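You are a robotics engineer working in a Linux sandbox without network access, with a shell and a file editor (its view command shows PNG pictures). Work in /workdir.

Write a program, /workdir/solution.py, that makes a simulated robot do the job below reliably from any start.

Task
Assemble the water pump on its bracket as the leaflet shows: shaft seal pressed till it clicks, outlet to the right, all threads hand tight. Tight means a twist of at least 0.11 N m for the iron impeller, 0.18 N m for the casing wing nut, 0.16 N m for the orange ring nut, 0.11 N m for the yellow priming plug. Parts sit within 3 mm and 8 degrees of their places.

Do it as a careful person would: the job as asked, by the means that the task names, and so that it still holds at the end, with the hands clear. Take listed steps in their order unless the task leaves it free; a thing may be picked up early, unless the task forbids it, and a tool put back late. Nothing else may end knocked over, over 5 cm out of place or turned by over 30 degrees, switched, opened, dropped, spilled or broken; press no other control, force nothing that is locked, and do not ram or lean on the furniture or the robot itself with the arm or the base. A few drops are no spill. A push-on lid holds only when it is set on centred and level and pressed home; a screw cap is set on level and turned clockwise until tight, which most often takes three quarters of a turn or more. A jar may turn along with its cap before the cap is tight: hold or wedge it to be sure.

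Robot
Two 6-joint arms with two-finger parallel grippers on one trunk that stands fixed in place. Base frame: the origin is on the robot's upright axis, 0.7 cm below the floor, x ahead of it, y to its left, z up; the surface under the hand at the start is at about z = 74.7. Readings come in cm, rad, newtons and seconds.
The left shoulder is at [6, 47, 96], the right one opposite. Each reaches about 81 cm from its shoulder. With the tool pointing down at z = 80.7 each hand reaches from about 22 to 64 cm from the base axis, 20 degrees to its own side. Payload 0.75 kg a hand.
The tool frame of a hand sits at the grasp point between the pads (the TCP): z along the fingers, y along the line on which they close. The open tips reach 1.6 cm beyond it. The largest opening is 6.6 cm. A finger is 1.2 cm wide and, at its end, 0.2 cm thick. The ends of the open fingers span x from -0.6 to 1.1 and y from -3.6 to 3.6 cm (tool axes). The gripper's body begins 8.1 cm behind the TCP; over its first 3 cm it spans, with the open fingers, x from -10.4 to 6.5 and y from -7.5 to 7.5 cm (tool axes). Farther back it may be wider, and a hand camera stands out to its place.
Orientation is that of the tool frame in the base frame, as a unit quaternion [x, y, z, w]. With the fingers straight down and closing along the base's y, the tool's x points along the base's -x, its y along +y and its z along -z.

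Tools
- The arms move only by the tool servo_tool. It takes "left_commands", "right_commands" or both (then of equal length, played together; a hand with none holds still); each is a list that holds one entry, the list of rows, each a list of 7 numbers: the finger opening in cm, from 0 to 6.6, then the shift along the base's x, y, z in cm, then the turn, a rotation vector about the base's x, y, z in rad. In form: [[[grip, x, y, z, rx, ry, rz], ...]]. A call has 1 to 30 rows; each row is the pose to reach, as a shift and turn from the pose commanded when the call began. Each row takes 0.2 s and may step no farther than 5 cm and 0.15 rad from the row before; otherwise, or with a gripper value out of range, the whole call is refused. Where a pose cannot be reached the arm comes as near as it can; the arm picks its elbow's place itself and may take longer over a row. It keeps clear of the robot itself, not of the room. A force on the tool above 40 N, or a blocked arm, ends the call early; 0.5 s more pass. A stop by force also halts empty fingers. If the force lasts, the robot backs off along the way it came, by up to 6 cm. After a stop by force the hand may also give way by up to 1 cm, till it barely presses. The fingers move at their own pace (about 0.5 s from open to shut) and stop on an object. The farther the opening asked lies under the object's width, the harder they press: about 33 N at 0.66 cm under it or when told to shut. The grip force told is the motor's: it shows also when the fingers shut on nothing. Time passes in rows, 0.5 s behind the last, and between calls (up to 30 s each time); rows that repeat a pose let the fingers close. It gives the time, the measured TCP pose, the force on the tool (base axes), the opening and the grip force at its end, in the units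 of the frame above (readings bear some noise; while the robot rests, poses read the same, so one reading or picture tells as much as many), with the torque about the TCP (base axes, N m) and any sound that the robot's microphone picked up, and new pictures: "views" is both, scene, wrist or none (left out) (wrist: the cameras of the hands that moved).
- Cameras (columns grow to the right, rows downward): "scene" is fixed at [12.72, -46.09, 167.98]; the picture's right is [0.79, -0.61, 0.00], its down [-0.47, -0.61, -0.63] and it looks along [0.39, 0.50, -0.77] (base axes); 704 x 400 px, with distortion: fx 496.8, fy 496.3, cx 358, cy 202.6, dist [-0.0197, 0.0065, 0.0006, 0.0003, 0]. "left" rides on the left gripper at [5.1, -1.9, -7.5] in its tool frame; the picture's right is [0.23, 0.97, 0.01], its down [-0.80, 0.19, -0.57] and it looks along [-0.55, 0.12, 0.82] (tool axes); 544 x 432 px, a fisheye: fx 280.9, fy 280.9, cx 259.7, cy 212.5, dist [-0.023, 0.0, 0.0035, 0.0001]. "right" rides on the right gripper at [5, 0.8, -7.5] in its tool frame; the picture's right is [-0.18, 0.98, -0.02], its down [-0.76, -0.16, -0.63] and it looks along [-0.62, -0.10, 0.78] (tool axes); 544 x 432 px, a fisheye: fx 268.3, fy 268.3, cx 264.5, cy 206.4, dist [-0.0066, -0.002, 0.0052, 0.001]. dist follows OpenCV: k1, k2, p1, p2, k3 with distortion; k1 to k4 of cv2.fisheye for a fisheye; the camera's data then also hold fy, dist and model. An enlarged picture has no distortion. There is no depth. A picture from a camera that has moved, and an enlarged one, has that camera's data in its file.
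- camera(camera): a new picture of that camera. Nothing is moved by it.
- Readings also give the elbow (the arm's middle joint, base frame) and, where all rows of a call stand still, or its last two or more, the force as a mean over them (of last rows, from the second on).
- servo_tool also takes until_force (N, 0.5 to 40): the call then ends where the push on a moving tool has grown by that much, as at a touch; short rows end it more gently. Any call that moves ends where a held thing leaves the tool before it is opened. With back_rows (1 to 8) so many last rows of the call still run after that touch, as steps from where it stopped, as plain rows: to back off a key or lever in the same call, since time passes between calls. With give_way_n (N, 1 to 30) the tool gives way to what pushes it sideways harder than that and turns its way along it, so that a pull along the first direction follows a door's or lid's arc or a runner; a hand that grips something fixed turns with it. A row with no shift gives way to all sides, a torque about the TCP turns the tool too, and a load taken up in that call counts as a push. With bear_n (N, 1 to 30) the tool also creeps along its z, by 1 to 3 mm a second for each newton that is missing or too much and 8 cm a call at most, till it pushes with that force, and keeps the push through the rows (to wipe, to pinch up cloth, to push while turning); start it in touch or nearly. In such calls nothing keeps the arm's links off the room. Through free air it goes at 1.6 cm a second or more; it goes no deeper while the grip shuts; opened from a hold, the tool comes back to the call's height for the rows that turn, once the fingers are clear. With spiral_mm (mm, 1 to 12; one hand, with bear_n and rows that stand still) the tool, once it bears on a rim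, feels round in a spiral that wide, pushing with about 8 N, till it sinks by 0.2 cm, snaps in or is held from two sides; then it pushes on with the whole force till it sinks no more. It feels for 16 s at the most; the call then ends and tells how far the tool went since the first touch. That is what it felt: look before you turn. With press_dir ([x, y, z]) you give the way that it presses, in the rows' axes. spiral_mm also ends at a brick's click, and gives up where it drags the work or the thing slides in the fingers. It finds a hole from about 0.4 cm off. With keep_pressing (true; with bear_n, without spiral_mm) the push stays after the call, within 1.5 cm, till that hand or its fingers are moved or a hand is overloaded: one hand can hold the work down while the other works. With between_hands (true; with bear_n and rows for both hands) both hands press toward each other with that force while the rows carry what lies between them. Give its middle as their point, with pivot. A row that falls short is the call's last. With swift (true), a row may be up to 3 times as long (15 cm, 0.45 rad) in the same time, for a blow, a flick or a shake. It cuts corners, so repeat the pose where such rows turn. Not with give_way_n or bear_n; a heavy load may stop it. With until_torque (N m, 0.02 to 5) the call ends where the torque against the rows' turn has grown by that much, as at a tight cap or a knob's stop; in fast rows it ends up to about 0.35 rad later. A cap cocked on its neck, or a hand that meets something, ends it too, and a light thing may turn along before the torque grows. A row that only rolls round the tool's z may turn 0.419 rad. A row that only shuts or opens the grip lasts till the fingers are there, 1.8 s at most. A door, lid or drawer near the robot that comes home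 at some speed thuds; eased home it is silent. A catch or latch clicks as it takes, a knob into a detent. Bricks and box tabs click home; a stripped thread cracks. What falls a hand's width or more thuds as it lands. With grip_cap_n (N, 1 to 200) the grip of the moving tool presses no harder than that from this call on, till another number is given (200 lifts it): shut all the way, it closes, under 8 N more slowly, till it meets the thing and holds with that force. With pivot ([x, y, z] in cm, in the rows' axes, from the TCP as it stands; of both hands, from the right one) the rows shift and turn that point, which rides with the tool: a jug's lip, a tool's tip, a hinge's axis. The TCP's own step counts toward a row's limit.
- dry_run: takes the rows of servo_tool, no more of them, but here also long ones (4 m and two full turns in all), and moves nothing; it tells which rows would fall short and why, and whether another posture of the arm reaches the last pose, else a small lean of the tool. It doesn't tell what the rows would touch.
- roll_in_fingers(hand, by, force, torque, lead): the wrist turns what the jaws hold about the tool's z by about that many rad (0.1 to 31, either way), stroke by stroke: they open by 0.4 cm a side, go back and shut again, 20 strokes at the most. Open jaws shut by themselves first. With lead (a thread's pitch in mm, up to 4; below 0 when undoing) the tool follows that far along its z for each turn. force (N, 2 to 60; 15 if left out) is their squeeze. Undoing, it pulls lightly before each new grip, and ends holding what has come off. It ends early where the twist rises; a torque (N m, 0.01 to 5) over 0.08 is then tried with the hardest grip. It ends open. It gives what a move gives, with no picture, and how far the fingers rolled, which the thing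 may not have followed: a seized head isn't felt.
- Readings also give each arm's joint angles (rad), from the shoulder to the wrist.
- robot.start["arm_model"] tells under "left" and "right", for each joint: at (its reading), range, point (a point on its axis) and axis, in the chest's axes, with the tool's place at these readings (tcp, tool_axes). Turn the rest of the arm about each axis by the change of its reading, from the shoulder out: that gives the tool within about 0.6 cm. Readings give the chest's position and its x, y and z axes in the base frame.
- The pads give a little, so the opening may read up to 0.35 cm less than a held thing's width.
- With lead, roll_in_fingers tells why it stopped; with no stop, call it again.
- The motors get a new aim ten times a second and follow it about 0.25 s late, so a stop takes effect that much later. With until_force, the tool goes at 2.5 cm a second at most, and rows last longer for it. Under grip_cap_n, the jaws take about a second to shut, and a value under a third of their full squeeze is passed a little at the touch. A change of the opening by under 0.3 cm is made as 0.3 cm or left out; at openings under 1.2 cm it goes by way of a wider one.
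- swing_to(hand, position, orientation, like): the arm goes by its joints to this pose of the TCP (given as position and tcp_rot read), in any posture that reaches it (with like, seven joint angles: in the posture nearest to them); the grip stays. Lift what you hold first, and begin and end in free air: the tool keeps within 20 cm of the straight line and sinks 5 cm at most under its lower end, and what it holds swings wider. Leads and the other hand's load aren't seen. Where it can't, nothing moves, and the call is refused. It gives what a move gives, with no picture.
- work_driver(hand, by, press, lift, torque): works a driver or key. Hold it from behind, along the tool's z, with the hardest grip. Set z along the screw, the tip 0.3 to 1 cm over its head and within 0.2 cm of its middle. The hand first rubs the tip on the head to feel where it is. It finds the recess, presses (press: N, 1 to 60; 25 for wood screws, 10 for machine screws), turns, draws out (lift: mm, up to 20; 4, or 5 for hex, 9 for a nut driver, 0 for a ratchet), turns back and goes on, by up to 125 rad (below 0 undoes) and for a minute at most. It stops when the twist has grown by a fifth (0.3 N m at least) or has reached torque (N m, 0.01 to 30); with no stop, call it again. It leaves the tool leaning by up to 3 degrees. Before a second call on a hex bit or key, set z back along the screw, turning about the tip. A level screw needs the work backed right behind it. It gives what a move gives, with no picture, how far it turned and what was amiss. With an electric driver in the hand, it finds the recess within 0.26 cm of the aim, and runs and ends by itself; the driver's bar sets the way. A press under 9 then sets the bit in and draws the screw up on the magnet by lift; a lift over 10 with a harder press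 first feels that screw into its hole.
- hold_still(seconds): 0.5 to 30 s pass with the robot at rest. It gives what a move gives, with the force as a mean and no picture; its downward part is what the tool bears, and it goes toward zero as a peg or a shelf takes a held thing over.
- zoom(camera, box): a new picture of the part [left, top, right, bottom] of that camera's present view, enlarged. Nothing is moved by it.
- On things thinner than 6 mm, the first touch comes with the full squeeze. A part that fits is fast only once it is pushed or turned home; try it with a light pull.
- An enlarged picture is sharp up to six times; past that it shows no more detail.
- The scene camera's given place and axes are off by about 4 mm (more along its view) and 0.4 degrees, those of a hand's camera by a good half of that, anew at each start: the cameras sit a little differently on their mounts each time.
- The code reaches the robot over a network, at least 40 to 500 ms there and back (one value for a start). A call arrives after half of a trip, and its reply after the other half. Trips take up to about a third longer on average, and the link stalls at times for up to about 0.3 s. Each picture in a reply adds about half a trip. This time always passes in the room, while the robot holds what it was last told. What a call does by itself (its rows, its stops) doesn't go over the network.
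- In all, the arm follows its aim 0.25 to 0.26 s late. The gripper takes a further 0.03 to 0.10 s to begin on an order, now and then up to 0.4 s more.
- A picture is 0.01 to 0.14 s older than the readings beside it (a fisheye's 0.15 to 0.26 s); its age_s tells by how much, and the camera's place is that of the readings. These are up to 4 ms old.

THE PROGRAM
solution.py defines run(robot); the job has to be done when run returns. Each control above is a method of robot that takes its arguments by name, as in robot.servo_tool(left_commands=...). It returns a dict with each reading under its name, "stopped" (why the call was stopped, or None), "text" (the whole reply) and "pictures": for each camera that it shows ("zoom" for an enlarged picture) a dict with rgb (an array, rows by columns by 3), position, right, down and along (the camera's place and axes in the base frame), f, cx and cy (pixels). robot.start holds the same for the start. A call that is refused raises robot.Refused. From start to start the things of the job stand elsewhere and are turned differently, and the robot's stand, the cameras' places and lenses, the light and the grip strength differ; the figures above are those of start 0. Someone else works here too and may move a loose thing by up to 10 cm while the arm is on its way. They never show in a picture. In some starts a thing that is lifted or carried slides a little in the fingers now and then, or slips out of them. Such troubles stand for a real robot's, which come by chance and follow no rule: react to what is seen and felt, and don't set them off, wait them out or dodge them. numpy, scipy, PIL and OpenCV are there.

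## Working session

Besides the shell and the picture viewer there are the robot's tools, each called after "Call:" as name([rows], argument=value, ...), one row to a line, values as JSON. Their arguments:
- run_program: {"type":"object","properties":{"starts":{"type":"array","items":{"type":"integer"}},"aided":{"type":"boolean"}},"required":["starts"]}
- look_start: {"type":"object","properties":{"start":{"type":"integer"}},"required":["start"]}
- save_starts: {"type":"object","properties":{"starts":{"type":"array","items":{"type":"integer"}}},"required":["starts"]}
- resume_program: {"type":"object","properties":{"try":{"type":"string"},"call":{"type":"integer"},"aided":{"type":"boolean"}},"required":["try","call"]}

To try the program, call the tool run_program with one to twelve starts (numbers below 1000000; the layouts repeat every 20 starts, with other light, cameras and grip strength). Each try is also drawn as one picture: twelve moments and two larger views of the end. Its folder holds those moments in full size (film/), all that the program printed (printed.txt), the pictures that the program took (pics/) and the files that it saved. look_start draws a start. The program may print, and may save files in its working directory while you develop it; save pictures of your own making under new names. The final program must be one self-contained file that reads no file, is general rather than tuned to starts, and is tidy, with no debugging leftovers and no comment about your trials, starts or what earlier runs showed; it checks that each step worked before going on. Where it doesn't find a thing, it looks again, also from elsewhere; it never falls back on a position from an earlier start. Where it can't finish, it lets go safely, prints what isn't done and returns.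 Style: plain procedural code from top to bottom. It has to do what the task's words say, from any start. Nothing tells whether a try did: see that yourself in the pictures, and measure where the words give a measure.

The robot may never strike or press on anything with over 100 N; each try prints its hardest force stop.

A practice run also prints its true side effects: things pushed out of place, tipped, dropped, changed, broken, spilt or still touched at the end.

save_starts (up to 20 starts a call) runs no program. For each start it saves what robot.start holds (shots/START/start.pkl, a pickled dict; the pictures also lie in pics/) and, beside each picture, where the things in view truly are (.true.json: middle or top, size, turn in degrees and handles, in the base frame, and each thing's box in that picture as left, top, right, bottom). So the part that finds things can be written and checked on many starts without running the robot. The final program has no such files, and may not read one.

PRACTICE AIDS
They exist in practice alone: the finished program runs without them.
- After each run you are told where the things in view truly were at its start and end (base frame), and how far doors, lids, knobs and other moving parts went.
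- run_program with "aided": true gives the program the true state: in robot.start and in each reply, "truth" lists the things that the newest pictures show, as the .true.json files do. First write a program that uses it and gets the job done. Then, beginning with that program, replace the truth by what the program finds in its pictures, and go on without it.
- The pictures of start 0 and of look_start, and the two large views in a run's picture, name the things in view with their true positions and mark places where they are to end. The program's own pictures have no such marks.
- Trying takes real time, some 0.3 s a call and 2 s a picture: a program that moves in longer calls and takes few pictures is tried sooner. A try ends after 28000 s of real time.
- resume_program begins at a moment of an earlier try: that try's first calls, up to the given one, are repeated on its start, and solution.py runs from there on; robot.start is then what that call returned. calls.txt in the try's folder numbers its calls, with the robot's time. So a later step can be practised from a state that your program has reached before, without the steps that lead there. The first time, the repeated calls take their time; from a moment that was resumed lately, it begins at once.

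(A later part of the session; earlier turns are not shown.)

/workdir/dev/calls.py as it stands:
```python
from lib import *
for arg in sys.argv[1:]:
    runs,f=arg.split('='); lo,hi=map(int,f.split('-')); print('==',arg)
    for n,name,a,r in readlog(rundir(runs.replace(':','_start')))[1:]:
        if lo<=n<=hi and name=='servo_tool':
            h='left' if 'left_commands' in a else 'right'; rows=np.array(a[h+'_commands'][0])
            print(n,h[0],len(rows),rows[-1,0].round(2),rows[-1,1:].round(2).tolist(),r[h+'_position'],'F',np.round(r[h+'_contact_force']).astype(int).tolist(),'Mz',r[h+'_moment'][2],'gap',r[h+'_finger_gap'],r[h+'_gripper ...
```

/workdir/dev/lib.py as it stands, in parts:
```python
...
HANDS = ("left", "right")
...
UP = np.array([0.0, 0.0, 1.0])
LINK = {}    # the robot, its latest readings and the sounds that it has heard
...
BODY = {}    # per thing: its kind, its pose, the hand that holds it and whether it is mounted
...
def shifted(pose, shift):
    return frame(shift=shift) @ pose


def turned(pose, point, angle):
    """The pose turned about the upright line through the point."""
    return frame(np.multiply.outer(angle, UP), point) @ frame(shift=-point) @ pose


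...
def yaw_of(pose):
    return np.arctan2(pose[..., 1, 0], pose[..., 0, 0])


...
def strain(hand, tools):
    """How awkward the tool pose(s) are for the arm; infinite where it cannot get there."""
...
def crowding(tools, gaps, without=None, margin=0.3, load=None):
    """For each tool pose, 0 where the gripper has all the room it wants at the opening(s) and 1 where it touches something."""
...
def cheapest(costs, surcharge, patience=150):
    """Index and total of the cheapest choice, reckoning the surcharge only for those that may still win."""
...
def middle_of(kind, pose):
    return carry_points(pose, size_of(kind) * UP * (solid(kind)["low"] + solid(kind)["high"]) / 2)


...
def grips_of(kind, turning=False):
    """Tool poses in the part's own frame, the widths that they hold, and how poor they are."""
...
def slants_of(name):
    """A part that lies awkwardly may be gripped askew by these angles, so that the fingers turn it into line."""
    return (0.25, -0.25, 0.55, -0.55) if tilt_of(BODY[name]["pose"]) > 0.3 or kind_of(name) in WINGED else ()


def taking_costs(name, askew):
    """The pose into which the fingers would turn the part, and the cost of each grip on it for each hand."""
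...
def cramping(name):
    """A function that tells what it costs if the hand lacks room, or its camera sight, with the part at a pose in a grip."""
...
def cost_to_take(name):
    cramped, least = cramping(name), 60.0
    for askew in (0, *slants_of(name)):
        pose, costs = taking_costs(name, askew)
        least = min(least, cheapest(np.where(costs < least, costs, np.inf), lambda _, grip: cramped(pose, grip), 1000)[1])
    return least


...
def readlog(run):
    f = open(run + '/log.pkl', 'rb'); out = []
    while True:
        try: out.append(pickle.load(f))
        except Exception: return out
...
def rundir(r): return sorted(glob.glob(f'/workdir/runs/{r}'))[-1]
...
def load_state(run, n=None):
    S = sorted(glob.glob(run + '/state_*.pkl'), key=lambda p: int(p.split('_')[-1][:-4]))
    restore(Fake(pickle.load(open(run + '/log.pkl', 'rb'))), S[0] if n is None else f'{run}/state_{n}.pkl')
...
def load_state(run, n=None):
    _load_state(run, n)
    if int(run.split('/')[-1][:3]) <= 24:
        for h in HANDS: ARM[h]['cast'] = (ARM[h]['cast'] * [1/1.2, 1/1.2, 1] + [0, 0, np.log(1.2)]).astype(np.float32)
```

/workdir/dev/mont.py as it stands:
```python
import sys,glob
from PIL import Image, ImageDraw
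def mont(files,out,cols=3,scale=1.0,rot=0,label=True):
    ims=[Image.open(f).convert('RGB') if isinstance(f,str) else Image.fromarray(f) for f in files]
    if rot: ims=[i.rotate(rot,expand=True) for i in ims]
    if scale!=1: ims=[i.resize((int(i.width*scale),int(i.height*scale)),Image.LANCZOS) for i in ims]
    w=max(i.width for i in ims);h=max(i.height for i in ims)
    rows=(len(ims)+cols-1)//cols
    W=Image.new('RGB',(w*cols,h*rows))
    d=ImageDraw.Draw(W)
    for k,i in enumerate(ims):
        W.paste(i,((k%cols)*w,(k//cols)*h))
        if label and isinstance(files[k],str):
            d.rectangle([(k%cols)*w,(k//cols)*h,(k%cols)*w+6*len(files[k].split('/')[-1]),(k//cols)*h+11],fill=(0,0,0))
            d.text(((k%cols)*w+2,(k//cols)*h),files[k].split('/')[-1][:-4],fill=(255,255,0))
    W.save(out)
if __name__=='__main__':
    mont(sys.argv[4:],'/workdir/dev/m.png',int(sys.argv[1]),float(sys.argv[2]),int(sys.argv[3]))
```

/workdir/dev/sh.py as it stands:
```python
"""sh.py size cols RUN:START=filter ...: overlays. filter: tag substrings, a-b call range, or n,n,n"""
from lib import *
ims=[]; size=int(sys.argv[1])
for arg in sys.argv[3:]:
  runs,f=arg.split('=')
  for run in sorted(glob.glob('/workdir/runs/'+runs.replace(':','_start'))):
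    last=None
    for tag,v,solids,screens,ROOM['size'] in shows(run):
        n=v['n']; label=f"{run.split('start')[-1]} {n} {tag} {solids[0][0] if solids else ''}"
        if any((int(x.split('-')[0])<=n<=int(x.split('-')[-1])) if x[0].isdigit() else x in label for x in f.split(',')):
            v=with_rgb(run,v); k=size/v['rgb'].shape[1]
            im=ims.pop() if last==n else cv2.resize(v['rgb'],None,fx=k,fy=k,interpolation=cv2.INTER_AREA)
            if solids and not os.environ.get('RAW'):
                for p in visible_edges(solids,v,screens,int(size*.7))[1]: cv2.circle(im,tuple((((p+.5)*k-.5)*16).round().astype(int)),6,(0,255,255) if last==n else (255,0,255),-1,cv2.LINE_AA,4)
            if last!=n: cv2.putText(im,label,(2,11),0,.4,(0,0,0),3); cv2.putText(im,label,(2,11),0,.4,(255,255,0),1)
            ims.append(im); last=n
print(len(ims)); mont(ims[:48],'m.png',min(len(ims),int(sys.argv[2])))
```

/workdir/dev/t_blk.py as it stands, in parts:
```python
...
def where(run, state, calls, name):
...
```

```bash
cd /workdir/dev && python3 calls.py 037:337=262-287 037:397=246-259 037:357=250-270; python3 t_blk.py 037:337 243 plug 264 285; python3 t_blk.py 037:397 232 plug 257;  python3 t_blk.py 037:357 235 plug 267; python3 sh.py 400 4 037:337=254-295 037:357=245-270 037:397=241-267
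```

```text
== 037:337=262-287
262 l 1 4.18 [-0.07, -0.15, 0.07, -0.01, 0.0, 0.0] [61.38, 0.54, 78.21] F [5, -3, 2] Mz -0.13 gap 4.16 0.1
263 l 1 4.18 [-0.12, -0.17, 0.08, 0.0, -0.0, -0.01] [61.29, 0.49, 78.21] F [7, -4, -1] Mz 0.04 gap 4.16 0.0
265 l 1 4.18 [-0.24, -0.06, -0.47, 0.01, -0.02, -0.0] [61.14, 0.49, 77.85] F [7, -4, -1] Mz -0.13 gap 4.16 0.1
266 l 1 4.18 [-0.15, 0.06, -0.85, 0.0, -0.01, 0.01] [61.08, 0.35, 77.74] F [2, 0, 3] Mz -0.07 gap 4.16 0.0
267 l 1 4.18 [-0.05, 0.06, -0.44, -0.0, -0.01, 0.01] [61.02, 0.37, 77.27] F [2, -1, 3] Mz -0.14 gap 4.16 0.1
268 l 1 4.18 [0.0, 0.04, -0.08, -0.0, -0.0, 0.0] [61.06, 0.35, 77.25] F [3, 0, 2] Mz -0.06 gap 4.16 0.0
269 l 1 4.18 [0.04, 0.13, -0.04, -0.0, 0.01, -0.0] [61.03, 0.44, 77.08] F [8, -4, 2] Mz -0.09 gap 4.16 0.1
270 l 1 4.18 [-0.11, -0.14, -0.19, 0.01, -0.01, -0.01] [61.04, 0.51, 77.03] F [-1, 1, 5] Mz -0.11 gap 4.16 0.0
271 l 1 4.18 [-0.06, -0.13, -0.19, 0.0, -0.01, -0.0] [61.29, 0.56, 77.12] F [3, 1, 6] Mz -0.26 gap 4.16 0.0
272 l 1 4.18 [-0.13, -0.31, 0.53, -0.01, 0.01, -0.01] [61.1, 0.54, 77.0] F [-5, 3, 5] Mz 0.06 gap 4.16 0.1
273 l 1 4.18 [-0.25, -0.05, -0.63, 0.01, -0.0, -0.0] [61.16, 0.5, 77.04] F [-1, 3, 7] Mz -0.26 gap 4.16 0.0
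274 l 1 4.18 [-0.21, -0.09, -0.13, 0.0, 0.0, -0.01] [61.2, 0.58, 76.99] F [8, 0, 5] Mz -0.35 gap 4.16 0.0
275 l 1 4.18 [-0.23, -0.19, -0.06, 0.01, -0.0, -0.01] [61.15, 0.6, 76.92] F [6, -1, 4] Mz 0.22 gap 4.16 0.0
276 l 1 4.18 [-0.19, -0.22, -0.05, 0.01, -0.01, -0.01] [61.16, 0.6, 76.92] F [3, 0, 6] Mz 0.07 gap 4.16 0.0
277 l 1 4.18 [-0.2, -0.22, -0.05, 0.01, -0.01, -0.01] [61.28, 0.6, 77.06] F [7, 1, 6] Mz -0.14 gap 4.16 0.0
278 l 1 4.18 [-0.25, -0.25, 0.08, 0.0, 0.01, -0.01] [61.21, 0.57, 77.05] F [8, -2, 5] Mz 0.28 gap 4.16 0.2
279 l 1 4.18 [-0.23, -0.17, -0.02, -0.0, 0.01, -0.01] [61.09, 0.6, 76.98] F [1, 3, 7] Mz 0.23 gap 4.16 0.0
280 l 1 4.18 [-0.19, -0.14, -0.22, -0.0, -0.0, 0.01] [61.17, 0.63, 76.98] F [10, 1, 6] Mz -0.54 gap 4.16 0.0
281 l 1 4.18 [-0.22, -0.22, -0.06, -0.01, 0.0, 0.0] [61.28, 0.67, 77.0] F [11, 1, 4] Mz -0.58 gap 4.16 0.1
282 l 1 4.18 [-0.32, -0.27, -0.05, -0.0, 0.01, -0.0] [61.26, 0.69, 76.96] F [10, 3, 5] Mz -0.34 gap 4.16 0.0
283 l 1 4.18 [-0.31, -0.3, -0.05, -0.0, -0.0, -0.01] [61.21, 0.65, 76.94] F [10, 1, 4] Mz -0.28 gap 4.16 0.0
284 l 1 4.18 [-0.27, -0.26, -0.05, 0.0, -0.01, -0.01] [61.19, 0.65, 76.92] F [14, 1, 4] Mz -0.46 gap 4.16 0.1
285 l 1 4.18 [-0.26, -0.26, -0.05, 0.01, -0.01, -0.01] [61.22, 0.64, 76.95] F [10, 2, 8] Mz -0.47 gap 4.16 0.1
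286 l 2 0.0 [0.0, 0.0, 0.0, 0.0, 0.0, 0.0] [61.27, 0.63, 76.99] F [12, 3, 4] Mz -0.46 gap 0.0 19.8
287 l 2 1.0 [0.0, 0.0, 0.0, 0.0, 0.0, 0.0] [61.26, 0.65, 76.97] F [10, 4, 6] Mz -0.17 gap 0.99 0.0
== 037:397=246-259
246 l 1 4.18 [0.23, -0.08, 0.69, -0.01, -0.01, -0.0] [61.0, 0.34, 78.13] F [-8, 4, 2] Mz 0.06 gap 4.2 0.0
247 l 1 4.18 [0.31, 0.22, 0.16, -0.0, -0.0, 0.0] [61.18, 0.47, 78.21] F [-9, 5, 2] Mz -0.05 gap 4.2 0.1
249 l 1 4.18 [-0.21, -0.05, -0.46, -0.0, -0.01, 0.0] [61.39, 0.58, 78.13] F [8, -6, -2] Mz -0.1 gap 4.2 0.1
250 l 1 4.18 [-0.21, -0.1, -0.36, -0.0, -0.01, 0.0] [61.26, 0.49, 77.87] F [7, -4, 0] Mz -0.12 gap 4.2 0.1
251 l 1 4.18 [-0.21, 0.03, -0.81, -0.0, -0.01, 0.01] [61.14, 0.43, 77.64] F [3, -2, 2] Mz -0.12 gap 4.2 0.0
252 l 1 4.18 [-0.08, -0.01, -0.43, -0.01, -0.01, 0.01] [61.11, 0.42, 77.44] F [2, -1, 3] Mz -0.13 gap 4.2 0.1
253 l 1 4.18 [-0.07, -0.02, -0.22, -0.0, -0.0, -0.0] [61.08, 0.44, 77.24] F [2, 0, 4] Mz -0.14 gap 4.2 0.0
254 l 1 4.18 [-0.04, -0.05, -0.2, 0.0, -0.01, -0.0] [61.15, 0.43, 77.23] F [2, 0, 5] Mz -0.17 gap 4.2 0.0
255 l 1 4.18 [-0.13, -0.04, -0.18, 0.01, -0.0, -0.01] [61.18, 0.47, 77.21] F [3, 2, 5] Mz -0.16 gap 4.2 0.0
256 l 1 4.18 [-0.16, -0.08, -0.13, 0.01, -0.0, -0.01] [61.22, 0.44, 77.2] F [6, -1, 5] Mz -0.25 gap 4.2 0.1
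257 l 1 4.18 [-0.01, -0.0, 0.13, 0.01, 0.0, -0.02] [61.18, 0.65, 77.02] F [-4, 3, 8] Mz 0.27 gap 4.2 0.1
258 l 2 0.0 [0.0, 0.0, 0.0, 0.0, 0.0, 0.0] [61.18, 0.67, 77.01] F [-7, 4, 8] Mz 0.08 gap 0.0 24.0
259 l 2 1.0 [0.0, 0.0, 0.0, 0.0, 0.0, 0.0] [61.24, 0.64, 77.07] F [2, 2, 5] Mz -0.2 gap 1.01 0.1
== 037:357=250-270
250 l 1 4.08 [0.17, -0.2, 0.77, -0.01, -0.01, 0.0] [61.38, 0.13, 78.4] F [-2, 3, 1] Mz 0.01 gap 4.1 0.0
252 l 1 4.08 [-0.11, 0.09, -0.52, -0.0, -0.01, -0.0] [61.34, 0.04, 78.26] F [6, -5, 0] Mz -0.05 gap 4.1 0.1
253 l 1 4.08 [-0.03, 0.06, -0.33, -0.0, -0.01, 0.0] [61.35, 0.16, 78.03] F [7, -5, 2] Mz -0.02 gap 4.1 0.2
254 l 1 4.08 [-0.13, 0.03, -0.72, -0.0, -0.01, 0.0] [61.36, 0.2, 77.72] F [5, -3, 2] Mz 0.0 gap 4.1 0.1
255 l 1 4.08 [-0.13, -0.11, -0.46, -0.0, -0.01, -0.0] [61.53, 0.11, 77.78] F [5, -3, 5] Mz -0.14 gap 4.1 0.1
256 l 1 4.08 [-0.34, -0.05, -0.44, 0.01, -0.0, -0.01] [61.55, 0.2, 77.64] F [10, -8, 4] Mz 0.08 gap 4.1 0.0
257 l 1 4.08 [-0.38, -0.16, -0.35, 0.02, -0.02, -0.03] [61.6, 0.19, 77.71] F [17, -10, 5] Mz 0.19 gap 4.1 0.2
258 l 1 4.08 [-0.43, -0.14, -0.26, 0.03, -0.0, -0.02] [61.64, 0.32, 77.68] F [19, -11, 4] Mz 0.53 gap 4.1 0.2
259 l 1 4.08 [-0.43, -0.29, -0.11, 0.01, 0.01, -0.01] [61.54, 0.58, 77.5] F [9, -4, 7] Mz 0.39 gap 4.1 0.1
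260 l 1 4.08 [-0.39, -0.49, -0.19, 0.0, -0.02, -0.02] [61.64, 0.54, 77.72] F [15, -6, 9] Mz 0.46 gap 4.1 0.1
261 l 1 4.08 [-0.5, -0.48, -0.53, -0.0, -0.0, -0.01] [61.73, 0.5, 77.85] F [10, -2, 13] Mz -0.08 gap 4.1 0.1
262 l 1 4.08 [-0.61, -0.43, -0.65, -0.01, 0.01, -0.0] [61.7, 0.41, 77.81] F [9, 0, 16] Mz -0.69 gap 4.1 0.1
263 l 1 4.08 [-0.59, -0.33, -0.62, 0.01, 0.01, -0.01] [61.77, 0.44, 77.81] F [8, 4, 19] Mz -0.46 gap 4.1 0.0
264 l 1 4.08 [-0.11, -0.37, 0.65, 0.0, 0.01, -0.01] [61.71, 0.51, 77.68] F [1, 10, 17] Mz -0.33 gap 4.1 0.0
265 l 1 4.08 [-0.47, -0.53, 0.45, 0.01, 0.0, -0.01] [61.6, 0.6, 77.51] F [5, 7, 12] Mz -0.18 gap 4.1 0.0
266 l 1 4.08 [-0.69, -0.27, -1.06, 0.01, 0.0, -0.02] [61.62, 0.5, 77.53] F [3, 8, 20] Mz -0.69 gap 4.1 0.1
267 l 1 4.08 [-0.48, -0.38, -0.08, 0.01, -0.01, -0.02] [61.64, 0.48, 77.58] F [9, 6, 18] Mz -0.52 gap 4.1 0.2
268 l 2 0.0 [0.0, 0.0, 0.0, 0.0, 0.0, 0.0] [61.62, 0.38, 77.72] F [8, 4, 17] Mz -0.48 gap 1.64 33.0
269 l 15 0.0 [6.28, 4.07, 8.8, -0.13, -0.03, 0.16] [61.59, 0.11, 80.51] F [18, -13, -9] Mz 0.03 gap 1.64 33.2
257 left [62.18  1.56 77.26] crowd [0.94] [-4.2, 2.9, 8.3] [0.04, 0.6, 0.27]
    bracket 0.5 [ 1.87 -5.78 -9.85] [52.87  2.6  84.06] | rev 0.28 [ 2.18 -5.62 -9.54] [52.89  2.56 83.59]
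    plug 0.71 [0.79 2.14 1.5 ] [63.37  2.46 74.98] | rev 0.49 [ 0.78 -1.47  1.99] [62.12 -0.77 76.11]
    obst 2.12 [-0.16 -2.04  1.5 ] [62.26 -0.98 77.28] bench 0.3611327426960145
267 left [62.54  1.43 77.73] crowd [0.82] [9.2, 5.8, 17.7] [-0.16, 2.13, -0.52]
    bracket 0.74 [ 1.87 -5.78 -9.85] [52.97  1.77 84.22] | rev 0.49 [ 5.16 -3.49 -7.02] [53.37  2.5  79.38]
    plug 0.64 [ 0.83 -1.99  1.5 ] [62.02 -0.98 76.82] | rev 0.43 [ 1.13 -1.69  2.  ] [62.24 -0.96 76.2 ]
    obst 7.67 [-0.19  2.29  1.4 ] [64.48  2.64 76.29] bench 0.9070973244644449
11Traceback (most recent call last):
  File "/workdir/dev/t_blk.py", line 18, in <module>
    where(rundir(sys.argv[1].replace(':', '_start')), int(sys.argv[2]), list(map(int, sys.argv[4:])), sys.argv[3])
    ~~~~~^^^^^^^^^^^^^^^^^^^^^^^^^^^^^^^^^^^^^^^^^^^^^^^^^^^^^^^^^^^^^^^^^^^^^^^^^^^^^^^^^^^^^^^^^^^^^^^^^^^^^^^^^
  File "/workdir/dev/t_blk.py", line 10, in where
    tool = tool_pose(hand); own = gripper_points(gap_of(hand)); P = carry_points(tool, own)
  File "/workdir/dev/lib.py", line 182, in tool_pose
    return ARM[hand]["base"] @ with_offsets(hand, read_pose(hand), ARM[hand]["offsets"])
                                                  ~~~~~~~~~^^^^^^
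  File "/workdir/dev/lib.py", line 164, in read_pose
    return frame(Rotation.from_quat(readings[hand + "_tcp_rot"]).as_rotvec(), readings[hand + "_position"])
                                    ~~~~~~~~^^^^^^^^^^^^^^^^^^^
KeyError: 'left_tcp_rot'
```

View /workdir/dev/m.png

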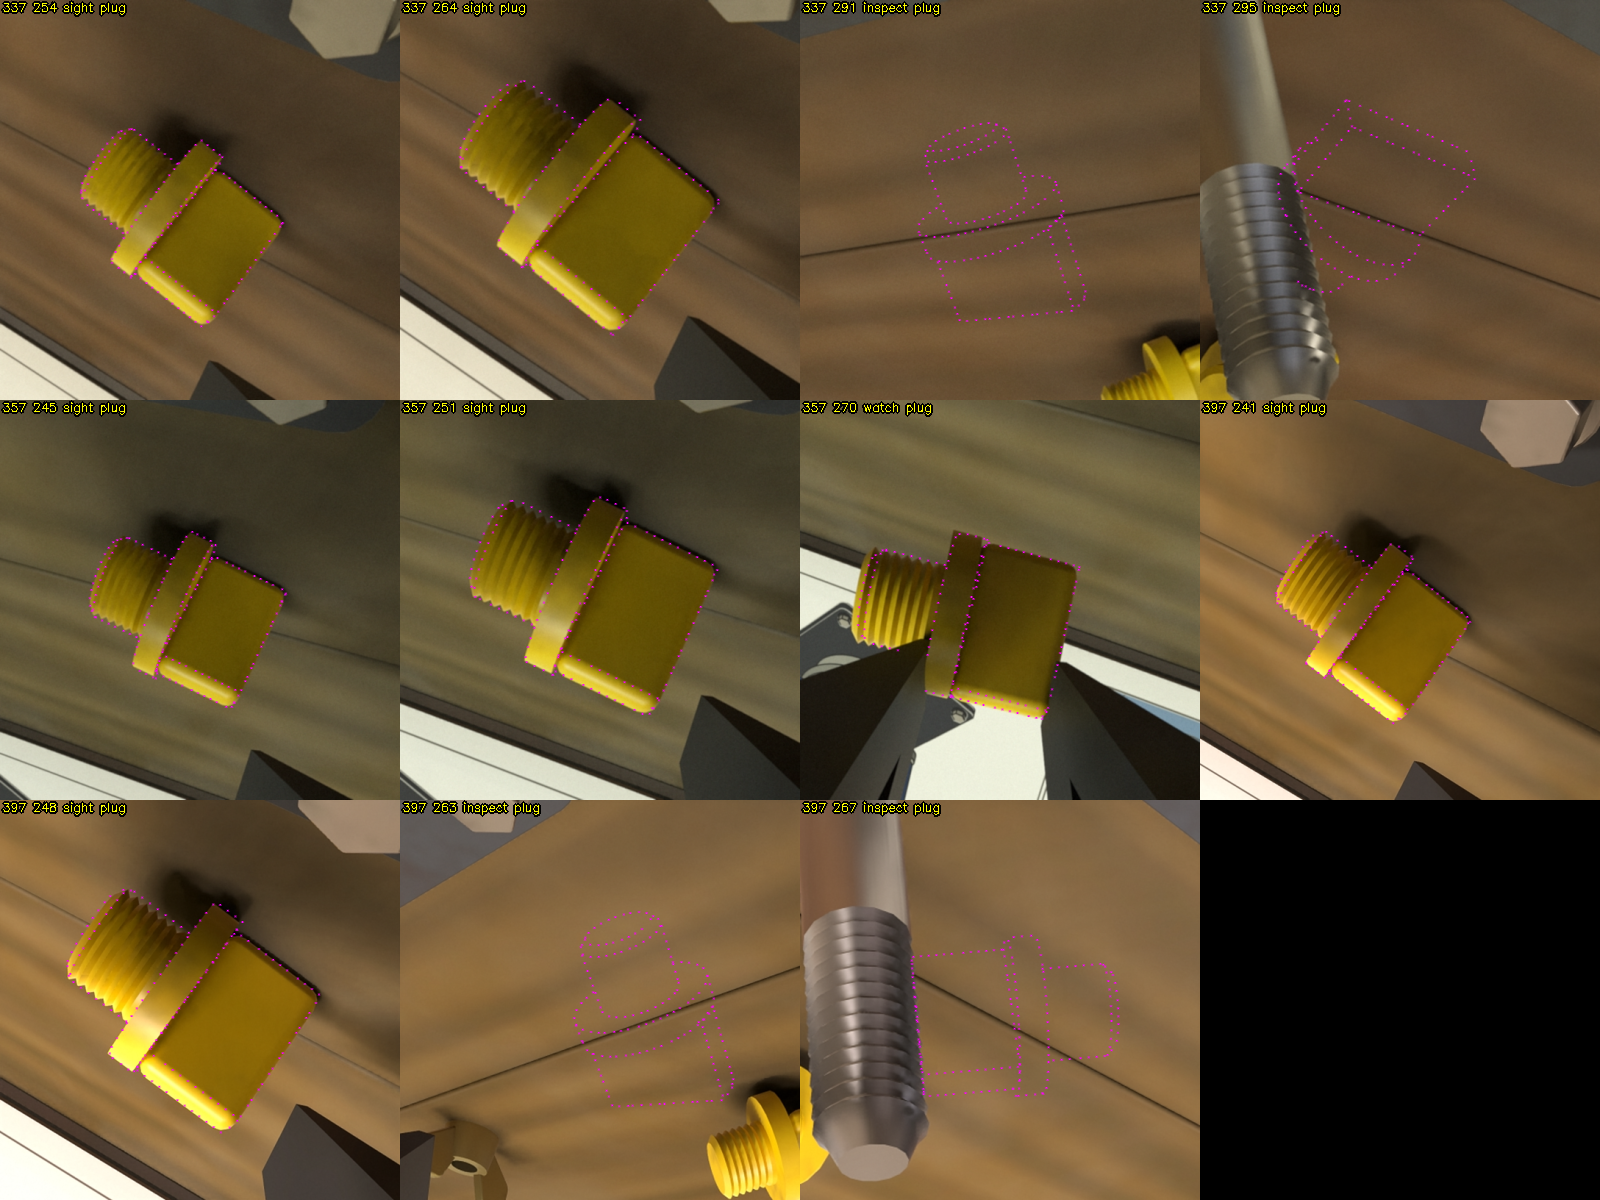

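```bash
cd /workdir/dev && cat offline.py | head -60; cat > t_free.py <<'E'
from lib import *
run=rundir('037_start397'); load_state(run,232)
L=readlog(run); LINK['readings']=[r for n,nm,a,r in L[1:] if n<=232 and 'left_position' in r][-1]
b=BODY['plug']; m=middle_of('plug',b['pose']); print(m, b['pose'][:3,2], BODY['bracket']['pose'][:3,3], np.degrees(yaw_of(BODY['bracket']['pose'])))
for askew in (0,*slants_of('plug')):
    pose,costs=taking_costs('plug',askew); cr=cramping('plug'); tools,widths,prices=grips_of('plug')
    for side in (0,1):
        for w in sorted(set(widths)):
            c=np.where(widths==w,costs[side],np.inf)
            idx,tot=cheapest(c,lambda g: cr(pose,g),300)
            if tot<40:
                T=pose@tools[idx[0]]
                print(askew,HANDS[side],round(w,2),'base',round(c[idx],1),'tot',round(tot,1),'strain',strain(HANDS[side],T).round(1),'crowd',crowding(shifted(T,np.outer([0,1.2,2.5],UP)),widths[idx[0]]+[0,.8],'plug').round(2),'z',T[:3,2].round(2),'y',T[:3,1].round(2))
E
python3 t_free.py
```

```text
import glob, json
sys.path.insert(0, '/workdir/dev')
from mont import mont
def unpack(v): return dict(v, rgb=cv2.imdecode(v['jpg'], 1))
def readlog(run):
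    f = open(run + '/log.pkl', 'rb'); out = []
    while True:
        try: out.append(pickle.load(f))
        except Exception: return out
class Fake:
    def __init__(s, start): s.start = start
def truth_of(k):
    d = {}
    for c in ('scene', 'left', 'right'):
        for t in json.load(open(f'/workdir/shots/{k%20}/pics/000_{c}.true.json'))['things']: d[(t['name'], tuple(t['centre']))] = t
    return list(d.values())
def load_survey(k, n='010'):
    run=f'/workdir/runs/{n}_start{k}'; L=readlog(run); begin(Fake(L[0])); V=[unpack(v) for v in pickle.load(open(run+'/views.pkl','rb'))][:24]
    A,X,P,z=pickle.load(open(run+'/cal.pkl','rb')); [ARM[h].update(A[h]) for h in HANDS]; ROOM.update(bench=z,size=1.0,spots=X); BODY.clear()
    for v,(p,g,c) in zip(V,P): v.update(pose=p,grippers=g,clear=c)
    return V
STARTS=[0,101,102,103,106,108,111,113,115,116,118,119]
def plot(series, size=(480,360), title=''):
    im=np.full((size[1],size[0],3),255,np.uint8); P=np.vstack([np.c_[x,y] for x,y in series]); lo,hi=P.min(0),P.max(0)+1e-9
    for n,(x,y) in enumerate(series):
        p=((np.c_[x,y]-lo)/(hi-lo)*[size[0]-20,-(size[1]-40)]+[10,size[1]-15]).astype(np.int32); c=[(0,0,200),(200,0,0),(0,150,0),(0,0,0)][n%4]
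        cv2.polylines(im,[p],False,c,1,cv2.LINE_AA)
        for q in p: cv2.circle(im,tuple(map(int,q)),2,c,-1)
    cv2.putText(im,f'{title} x {lo[0]:.2f}..{hi[0]:.2f} y {lo[1]:.2f}..{hi[1]:.2f}',(5,14),0,.45,(0,0,0),1,cv2.LINE_AA); return im
def rundir(r): return sorted(glob.glob(f'/workdir/runs/{r}'))[-1]
def loadall(p):
    f = open(p, 'rb'); out = []
    while True:
        try: out.append(pickle.load(f))
        except Exception: return out
@cache
def picmap(run):
    ns = [x[0] for x in readlog(run)[1:] if x[3]['pictures']]
    files = sorted(glob.glob(run + '/pics/*.png'), key=lambda p: int(p.split('/')[-1].split('_')[0]))
    return dict(zip(ns, files[-len(ns):]))
def with_rgb(run, v):
    return dict(v, rgb=cv2.imread(picmap(run)[v['n']])[..., ::-1].copy())
def shows(run): return loadall(run + '/shows.pkl')
def load_state(run, n=None):
    S = sorted(glob.glob(run + '/state_*.pkl'), key=lambda p: int(p.split('_')[-1][:-4]))
    restore(Fake(pickle.load(open(run + '/log.pkl', 'rb'))), S[0] if n is None else f'{run}/state_{n}.pkl')
def tune(kind, make, x0, items, steps=(0.08, 0.04, 0.02), spread=(.02, .02, .02, .1, .1, .02)):
    """items: (view, pose, screens, size). coordinate search on the shape's numbers"""
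    def score(x):
        SHAPES[kind] = make(*x); solid.cache_clear(); s = []
        for v, p, scr, ROOM['size'] in items: s.append(fit([(kind, p)], [dict(v, grippers={})], spread, scr, (4, 2, 1.5))[1])
        return np.mean(s)
    for v, *_ in items: softened(v)
    x = np.array(x0, float); best = score(x); print('from', best)
    for st in steps:
        for _ in range(2):
            for i in range(len(x)):
                for sg in (1, -1):
                    y = x.copy(); y[i] += sg * st; s = score(y)
[62.93  0.26 75.53] [0.44 0.9  0.  ] [52.35 -3.21 77.76] -6.784992142580725
0 left 3.08 base 12.0 tot 13.1 strain 5.1 crowd [0.64 0.62 0.74] z [ 0.51 -0.52 -0.68] y [ 0.43  0.84 -0.32]
0 left 3.18 base 12.7 tot 13.2 strain 4.4 crowd [0.49 0.23 0.52] z [ 0.48 -0.59 -0.65] y [ 0.42  0.81 -0.41]
-0.55 left 3.18 base 19.3 tot 36.7 strain 4.9 crowd [1.05 0.86 0.79] z [ 0.59 -0.4  -0.7 ] y [ 0.54  0.84 -0.03]
```

```bash
cd /workdir/dev && cat src/10_geometry.py src/15_shapes.py
```

```text
"""Assemble the water pump on its bracket with two arms and their hand cameras.

Lengths are in cm, angles in rad, and a pose is a 4 x 4 matrix in the base frame.
"""
from collections import namedtuple
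from functools import cache, lru_cache, reduce
from operator import itemgetter

import cv2
import numpy as np
from numpy.linalg import inv, norm
from scipy import ndimage, sparse
from scipy.sparse.csgraph import connected_components
from scipy.spatial import ConvexHull, KDTree
from scipy.spatial.transform import Rotation

cv2.setNumThreads(1)

HANDS = ("left", "right")
OTHER = {"left": "right", "right": "left"}
UP = np.array([0.0, 0.0, 1.0])

LINK = {}    # the robot, its latest readings and the sounds that it has heard
ARM = {}     # per hand: calibration, commanded pose and grip
ROOM = {"size": 1.0}    # size of the kit, bench height, obstacles
# grips tried, things mistaken for parts, where lost parts last were, and threads that may have eased
PAST = {"grips": [], "mistakes": [], "places": {}, "eased": set()}
BODY = {}    # per thing: its kind, its pose, the hand that holds it and whether it is mounted


class Setback(Exception):
    """A step has not worked out."""


# ---------------------------------------------------------------- geometry

def frame(turn=(0, 0, 0), shift=(0, 0, 0)):
    """Pose(s) from rotation vector(s) and shift(s)."""
    turn, shift = np.broadcast_arrays(np.asarray(turn, float), np.asarray(shift, float))
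    pose = np.zeros(turn.shape[:-1] + (4, 4))
    matrix = Rotation.from_rotvec(turn.reshape(-1, 3).copy()).as_matrix()
    pose[..., :3, :3] = matrix.reshape(turn.shape + (3,))
    pose[..., :3, 3] = shift
    pose[..., 3, 3] = 1
    return pose


def spin(axis, angle):
    """Pose(s) turned about the x (0), y (1) or z (2) axis."""
    angle = np.asarray(angle, float)
    i, j = (axis + 1) % 3, (axis + 2) % 3
    pose = np.zeros(angle.shape + (4, 4)) + np.eye(4)
    pose[..., i, i] = pose[..., j, j] = np.cos(angle)
    pose[..., j, i] = np.sin(angle)
    pose[..., i, j] = -np.sin(angle)
    return pose


def shifted(pose, shift):
    return frame(shift=shift) @ pose


def turned(pose, point, angle):
    """The pose turned about the upright line through the point."""
    return frame(np.multiply.outer(angle, UP), point) @ frame(shift=-point) @ pose


def nudged(pose, twist):
    """The pose turned about its own origin by twist[:3] and shifted by twist[3:]."""
    twist = np.asarray(twist, float)
    result = frame(twist[..., :3]) @ pose
    result[..., :3, 3] = pose[..., :3, 3] + twist[..., 3:]
    return result


def twist_between(start, end):
    """The twist that nudges start into end."""
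    turn = end[..., :3, :3] @ np.swapaxes(start[..., :3, :3], -1, -2)
    return np.concatenate([Rotation.from_matrix(turn).as_rotvec(), end[..., :3, 3] - start[..., :3, 3]], -1)


def carry_points(pose, points):
    return np.asarray(points, float) @ np.swapaxes(pose[..., :3, :3], -1, -2) + (
        pose[:3, 3] if pose.ndim == 2 else pose[..., None, :3, 3])


def unit(vectors):
    return vectors / (norm(vectors, axis=-1, keepdims=True) + 1e-12)


def wrapped(angle, period=2 * np.pi):
    return (angle + period / 2) % period - period / 2


def yaw_of(pose):
    return np.arctan2(pose[..., 1, 0], pose[..., 0, 0])


def tilt_of(pose):
    return np.arccos(np.clip(pose[..., 2, 2], -1, 1))


def combinations(*values):
    """Every combination of the values, as one flat array for each."""
    return [grid.ravel() for grid in np.meshgrid(*values, indexing="ij")]


# ---------------------------------------------------------------- arms

UPPER_ARM, FOREARM, TOOL_LENGTH, ELBOW_CRANK = 30.585, 30.0, 19.98, 0.196
FULL_OPEN = 6.6
PLATFORM = np.array([19.5, 85.0])    # x of the front and z of the top of what the arms stand on


def forward(hand, joints):
    """Tool pose(s) for six joint angles, counted alike for both arms."""
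    waist, shoulder, elbow, twist, pitch, roll = np.moveaxis(np.asarray(joints, float), -1, 0)
    return (frame(shift=ARM[hand]["shoulder"]) @ spin(2, waist) @ spin(1, shoulder + ELBOW_CRANK)
            @ frame(shift=UP * UPPER_ARM) @ spin(1, elbow - ELBOW_CRANK) @ frame(shift=UP * FOREARM)
            @ spin(2, twist) @ spin(1, pitch) @ spin(2, roll) @ frame(shift=UP * TOOL_LENGTH))


def wrist_offset(hand, tool):
    return tool[..., :3, 3] - TOOL_LENGTH * tool[..., :3, 2] - ARM[hand]["shoulder"]


def inverse(hand, tool):
    """Joint angles for tool pose(s); where a pose is too far the arm is stretched, but never straight."""
    wrist = wrist_offset(hand, tool)
    cosine = (np.sum(wrist ** 2, -1) - UPPER_ARM ** 2 - FOREARM ** 2) / (2 * UPPER_ARM * FOREARM)
    bend = np.arccos(np.clip(cosine, -1, 0.962))
    waist = np.arctan2(wrist[..., 1], wrist[..., 0])
    lift = (np.arctan2(norm(wrist[..., :2], axis=-1), wrist[..., 2])
            - np.arctan2(FOREARM * np.sin(bend), UPPER_ARM + FOREARM * np.cos(bend)))
    rest = spin(1, -lift - bend) @ spin(2, -waist) @ tool
    return np.stack([waist, lift - ELBOW_CRANK, bend + ELBOW_CRANK,
                     np.arctan2(rest[..., 1, 2], rest[..., 0, 2]), tilt_of(rest),
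                     np.arctan2(rest[..., 2, 1], -rest[..., 2, 0])], -1)


def heading(hand, point):
    """Direction from the shoulder to the point(s), seen from above."""
    offset = np.asarray(point)[..., :2] - ARM[hand]["shoulder"][:2]
    return np.arctan2(offset[..., 1], offset[..., 0])


def leaning(point, direction, lean, roll=0.0):
    """Tool pose(s) at the point with the fingers leaning from straight down toward the direction."""
    return frame(shift=point) @ spin(2, direction) @ spin(1, np.pi - np.asarray(lean)) @ spin(2, roll)


def command(name, **arguments):
    reply = getattr(LINK["robot"], name)(**arguments)
    if "left_position" in reply:
        LINK["readings"] = reply
    LINK["heard"] += str(reply.get("heard") or "")
    return reply


def read_pose(hand):
    """The tool pose as the motors tell it."""
    readings = LINK["readings"]
    return frame(Rotation.from_quat(readings[hand + "_tcp_rot"]).as_rotvec(), readings[hand + "_position"])


def gap_of(hand):
    return LINK["readings"][hand + "_finger_gap"]


def shut_on_nothing(hand):
    return gap_of(hand) < 0.06


def with_offsets(hand, pose, offsets):
    joints = inverse(hand, pose)
    return forward(hand, joints + offsets) @ inv(forward(hand, joints)) @ pose


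def tool_pose(hand):
    """Where the tool truly is."""
    return ARM[hand]["base"] @ with_offsets(hand, read_pose(hand), ARM[hand]["offsets"])


def as_read(hand, pose):
    """What the motors read when the tool truly is at the pose(s)."""
    return with_offsets(hand, inv(ARM[hand]["base"]) @ pose, -ARM[hand]["offsets"])


def begin(robot):
    start = robot.start
    LINK.update(robot=robot, readings=start, heard="")
    for hand in HANDS:
        lens = {key: value for key, value in start["pictures"][hand].items() if key != "rgb"}
        ARM[hand] = dict(shoulder=np.add(start["chest position"], start["arm_model"][hand]["point"][1]),
                         offsets=np.zeros(6), base=np.eye(4), slack=np.zeros(6), grip=FULL_OPEN, lens=lens,
                         size=start["pictures"][hand]["rgb"].shape[1::-1],
                         mount=inv(read_pose(hand)) @ given_pose(lens), cast=0)
        ARM[hand]["aim"] = forward(hand, joints_now(hand) - sag_of(joints_now(hand)))


# ---------------------------------------------------------------- cameras

def given_pose(picture):
    axes = np.column_stack([picture["right"], picture["down"], picture["along"]])
    return frame(Rotation.from_matrix(axes).as_rotvec(), picture["position"])


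def fisheye_gain(view, angle):
    return 1 + sum(k * angle ** (2 * n + 2) for n, k in enumerate(view["dist"]))


def project(view, points):
    """Pixels of base-frame points in a hand picture or an enlarged one."""
    local = carry_points(inv(view["pose"]), points)
    if view.get("model") == "fisheye":
        radius = norm(local[..., :2], axis=-1, keepdims=True) + 1e-9
        angle = np.arctan2(radius, local[..., 2:])
        flat = local[..., :2] / radius * angle * fisheye_gain(view, np.minimum(angle, 1.3))
    else:
        flat = local[..., :2] / np.maximum(local[..., 2:], 1e-3)
    return flat * [view["f"], view.get("fy", view["f"])] + [view["cx"], view["cy"]]


def lens_rays(view, pixels):
    """Unit rays through the pixels, in the camera's own axes."""
    flat = (np.asarray(pixels, float) - [view["cx"], view["cy"]]) / [view["f"], view.get("fy", view["f"])]
    radius = norm(flat, axis=-1, keepdims=True) + 1e-9
    angle = np.arctan(radius)
    if view.get("model") == "fisheye":
        for _ in range(6):
            angle = radius / fisheye_gain(view, angle)
    return np.concatenate([flat / radius * np.sin(angle), np.cos(angle)], -1)


def camera_now(hand):
    return dict(ARM[hand]["lens"], pose=tool_pose(hand) @ ARM[hand]["mount"])


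def as_view(camera, picture):
    """A picture with its camera's true pose and the state of both grippers."""
    view = dict(picture, camera=camera, grippers={hand: (tool_pose(hand), gap_of(hand)) for hand in HANDS})
    if camera in HANDS:
        view.update(pose=camera_now(camera)["pose"], read=read_pose(camera))
    else:
        view.update(pose=given_pose(picture))
    return view


def snapshot(hand):
    return as_view(hand, command("camera", camera=hand)["pictures"][hand])


def close_up(hand, points, margin=0.5):
    """An enlarged picture that holds the points and a margin around them."""
    spots = np.reshape(points, (-1, 1, 3)) + margin * np.vstack([np.eye(3), -np.eye(3)])
    size = np.array(ARM[hand]["size"])
    pixels = np.clip(project(camera_now(hand), spots.reshape(-1, 3)), 0, size)
    half = np.clip(np.ptp(pixels, axis=0).max() / 2, 40, size.min() / 2)
    middle = np.clip((pixels.min(0) + pixels.max(0)) / 2, half, size - half)
    box = [int(value) for value in np.r_[middle - half, middle + half]]
    return as_view(hand, command("zoom", camera=hand, box=box)["pictures"]["zoom"])


# ---------------------------------------------------------------- the gripper and the kit

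ORDER = ["seal", "shim", "impeller", "gasket", "diffuser", "neck ring", "casing", "wing nut 1", "wing nut 2", "wing nut 3",
         "washer", "plug", "valve", "hose tail", "ring nut"]
STUD_ANGLES = np.radians([90, -30, -150])
STUD_CIRCLE = 5.8
PRONGS = {"bracket": np.vstack(carry_points(spin(2, STUD_ANGLES), [[STUD_CIRCLE, 0, height] for height in (5.75, 5, 4.2)])),
          "wing nut": np.array([[1.2, 0, 1.25], [-1.2, 0, 1.25]])}    # thin ends that a hand could catch on
PORT = np.array([0, -6.35, 4.28])
QUARTER = np.pi / 2
DROOP = 2.2    # how far the gasket hangs down when it is held by its wall
WINGED = ("wing nut", "plug")
TIP = np.array([0.35, 0.05, 1.5])    # middle of the fingers' ends in the tool frame


def ring(inner, outer, height, bevel):
    return lathe([inner + bevel, 0, outer - bevel, 0, outer, bevel, outer, height - bevel,
                  outer - bevel, height, inner + bevel, height, inner, height - bevel, inner, bevel])


SHAPES = {
    "finger": [loft((0, -0.505, 0.505, -0.01, 0.15), (-4.6, -2.105, 1.405, 0.45, 2.2)),
               loft((-4.6, -2.1, 1.4, 0.45, 2.2), (-6.5, -3, 2.5, 0.8, 2.6), (-9, -2.5, 1.7, 1.0, 2.7))],
    "gripper": [loft((-7.3, -2.3, 1.9, -7.6, 7.6), (-10.2, -4.1, 1.9, -7.6, 7.6)),
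                loft((-10, -4, 2.2, -2.8, 2.8), (-21, -3.5, 3, -3.2, 3.2)),
                loft((-9.4, -11, -9.5, -2.8, 2.8), (-12, -11.8, -3, -2.8, 2.8), (-14, -8.5, -3, -2.8, 2.8)),
                loft((-7, 4.8, 6.4, -3, 3), (-9.4, 1.5, 6.4, -3, 3))],
    "bracket": [lathe([0, -2.75, 4, -2.75, 4, -0.77, 5.5, -0.77, 5.5, 0, 4.5, 0, 4.5, 0.3, 4.4, 0.4, 4.3, 0.4, 4.2, 0.3,
                       4.2, 0, 0.59, 0, 0.59, 2.35, 0.46, 2.5, 0, 2.5]),
                *around(STUD_ANGLES, lathe([0, -0.77, 0.88, -0.77, 0.88, -0.01, 0.29, -0.01, 0.29, 5.8, 0.175, 6, 0, 6],
                                           (STUD_CIRCLE, 0, 0))),
                prism([-7.25, -3.3, 7.25, -3.3, 7.25, -2.75, -7.25, -2.75], 7.25)],
    "seal": [lathe([0.62, 0, 1.25, 0, 1.25, 0.32, 1.12, 0.32, 1.12, 0.87, 1.22, 0.87, 1.22, 1.16, 0.62, 1.16])],
    "shim": [ring(0.615, 1.115, 0.2, 0.042)],
    "impeller": [lathe([0.62, 0, 3.35, 0, 3.35, 0.3, 0.96, 0.3, 0.96, 2.43, 0.81, 2.58, 0, 2.58, 0, 1.4, 0.62, 1.4])],
    "gasket": [ring(4.55, 5.22, 0.28, 0.05)],
    "diffuser": [lathe([3.7, 0, 4.14, 0, 4.14, 3, 3.94, 3.2, 1.52, 3.2, 1.52, 4.87, 1.42, 4.97, 1.19, 4.97, 1.19, 2.9,
                        3.7, 2.9])],
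    "neck ring": [ring(1.6, 2.24, 0.64, 0.06)],
    "casing": [lathe([4.55, 0, 5.2, 0, 5.2, 0.43, 4.92, 0.7, 4.92, 3.64, 4.53, 4.13, 2, 4.13, 2, 6.6, 1.92, 6.73,
                      1.58, 6.73, 1.58, 3.75, 4.55, 3.6]),
               *around(STUD_ANGLES, lathe([0.33, 0, 0.765, 0, 0.765, 4.3, 0.48, 4.3, 0.33, 4.15], (STUD_CIRCLE, 0, 0))),
               lathe([0.8, 4.6, 1.24, 4.6, 1.24, 9.04, 0.8, 9.04], (0, 0, 1.79), (QUARTER, 0, 0)),
               lathe([0.685, -1.6, 1.107, -2, 1.107, 0, 0.685, 0], PORT)],
    "wing nut": [lathe([0.315, 0, 0.67, 0, 0.562, 0.865, 0.315, 0.865]),
                 *around([0, np.pi], prism([0.45, 0.16, 0.67, 0.16, 1.42, 0.78, 1.435, 1.28, 1.325, 1.5, 0.71, 1.5,
                                            0.45, 0.865], 0.124))],
    "washer": [ring(0.68, 1.1, 0.25, 0.045)],
    "plug": [lathe([0, 0, 0.535, 0, 0.655, 0.12, 0.655, 1.08, 1.125, 1.08, 1.125, 1.48, 0, 1.48]),
             prism([-1.09, 1.48, 1.09, 1.48, 1.09, 2.85, -1.09, 2.85], 0.25)],
    "valve": [lathe([0, 0, 1.35, 0, 1.5, 0.15, 1.5, 0.72, 1.98, 0.72, 1.98, 1.02, 0.79, 1.02, 0.79, 2.12, 0.645, 2.27,
                     0, 2.27])],
    "hose tail": [lathe([0.85, 0, 1.97, 0, 1.97, 0.355, 1.2, 0.355, 1.2, 4.2, 1.055, 4.38, 0.85, 4.38])],
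    "ring nut": [lathe([2.05, 0, 2.58, 0, 2.58, 1.92, 2.39, 2.1, 1.27, 2.1, 1.27, 1.72, 2.05, 1.72])],
}
```

```bash
cd /workdir/dev && cat > t_map.py <<'E'
from lib import *
run=rundir('037_start397'); load_state(run,232)
L=readlog(run); LINK['readings']=[r for n,nm,a,r in L[1:] if n<=232 and 'left_position' in r][-1]
b=BODY['plug']; P=b['pose']; m=middle_of('plug',P)
t=time.time()
for x,y in [(63,0.3),(68,0.5),(71,0),(63,4),(63,8),(67,6),(64,-5),(68,-5)]:
    row=[]
    for a in np.radians(np.arange(0,180,30)):
        b['pose']=shifted(turned(P,m,a),[x-m[0],y-m[1],0]); row.append(cost_to_take('plug'))
    print(x,y,np.round(row),round(time.time()-t))
E
python3 t_map.py
```

```text
63 0.3 [13. 22. 50. 44. 35. 33.] 2
68 0.5 [60. 60. 60. 60. 60. 60.] 2
71 0 [60. 60. 60. 60. 60. 60.] 2
63 4 [ 9. 10.  4.  8.  8.  7.] 3
63 8 [5. 6. 3. 3. 5. 5.] 3
67 6 [10. 11.  7.  7. 14. 10.] 4
64 -5 [ 7. 16. 14. 13. 15. 16.] 6
68 -5 [56. 44. 60. 60. 60. 60.] 6
```

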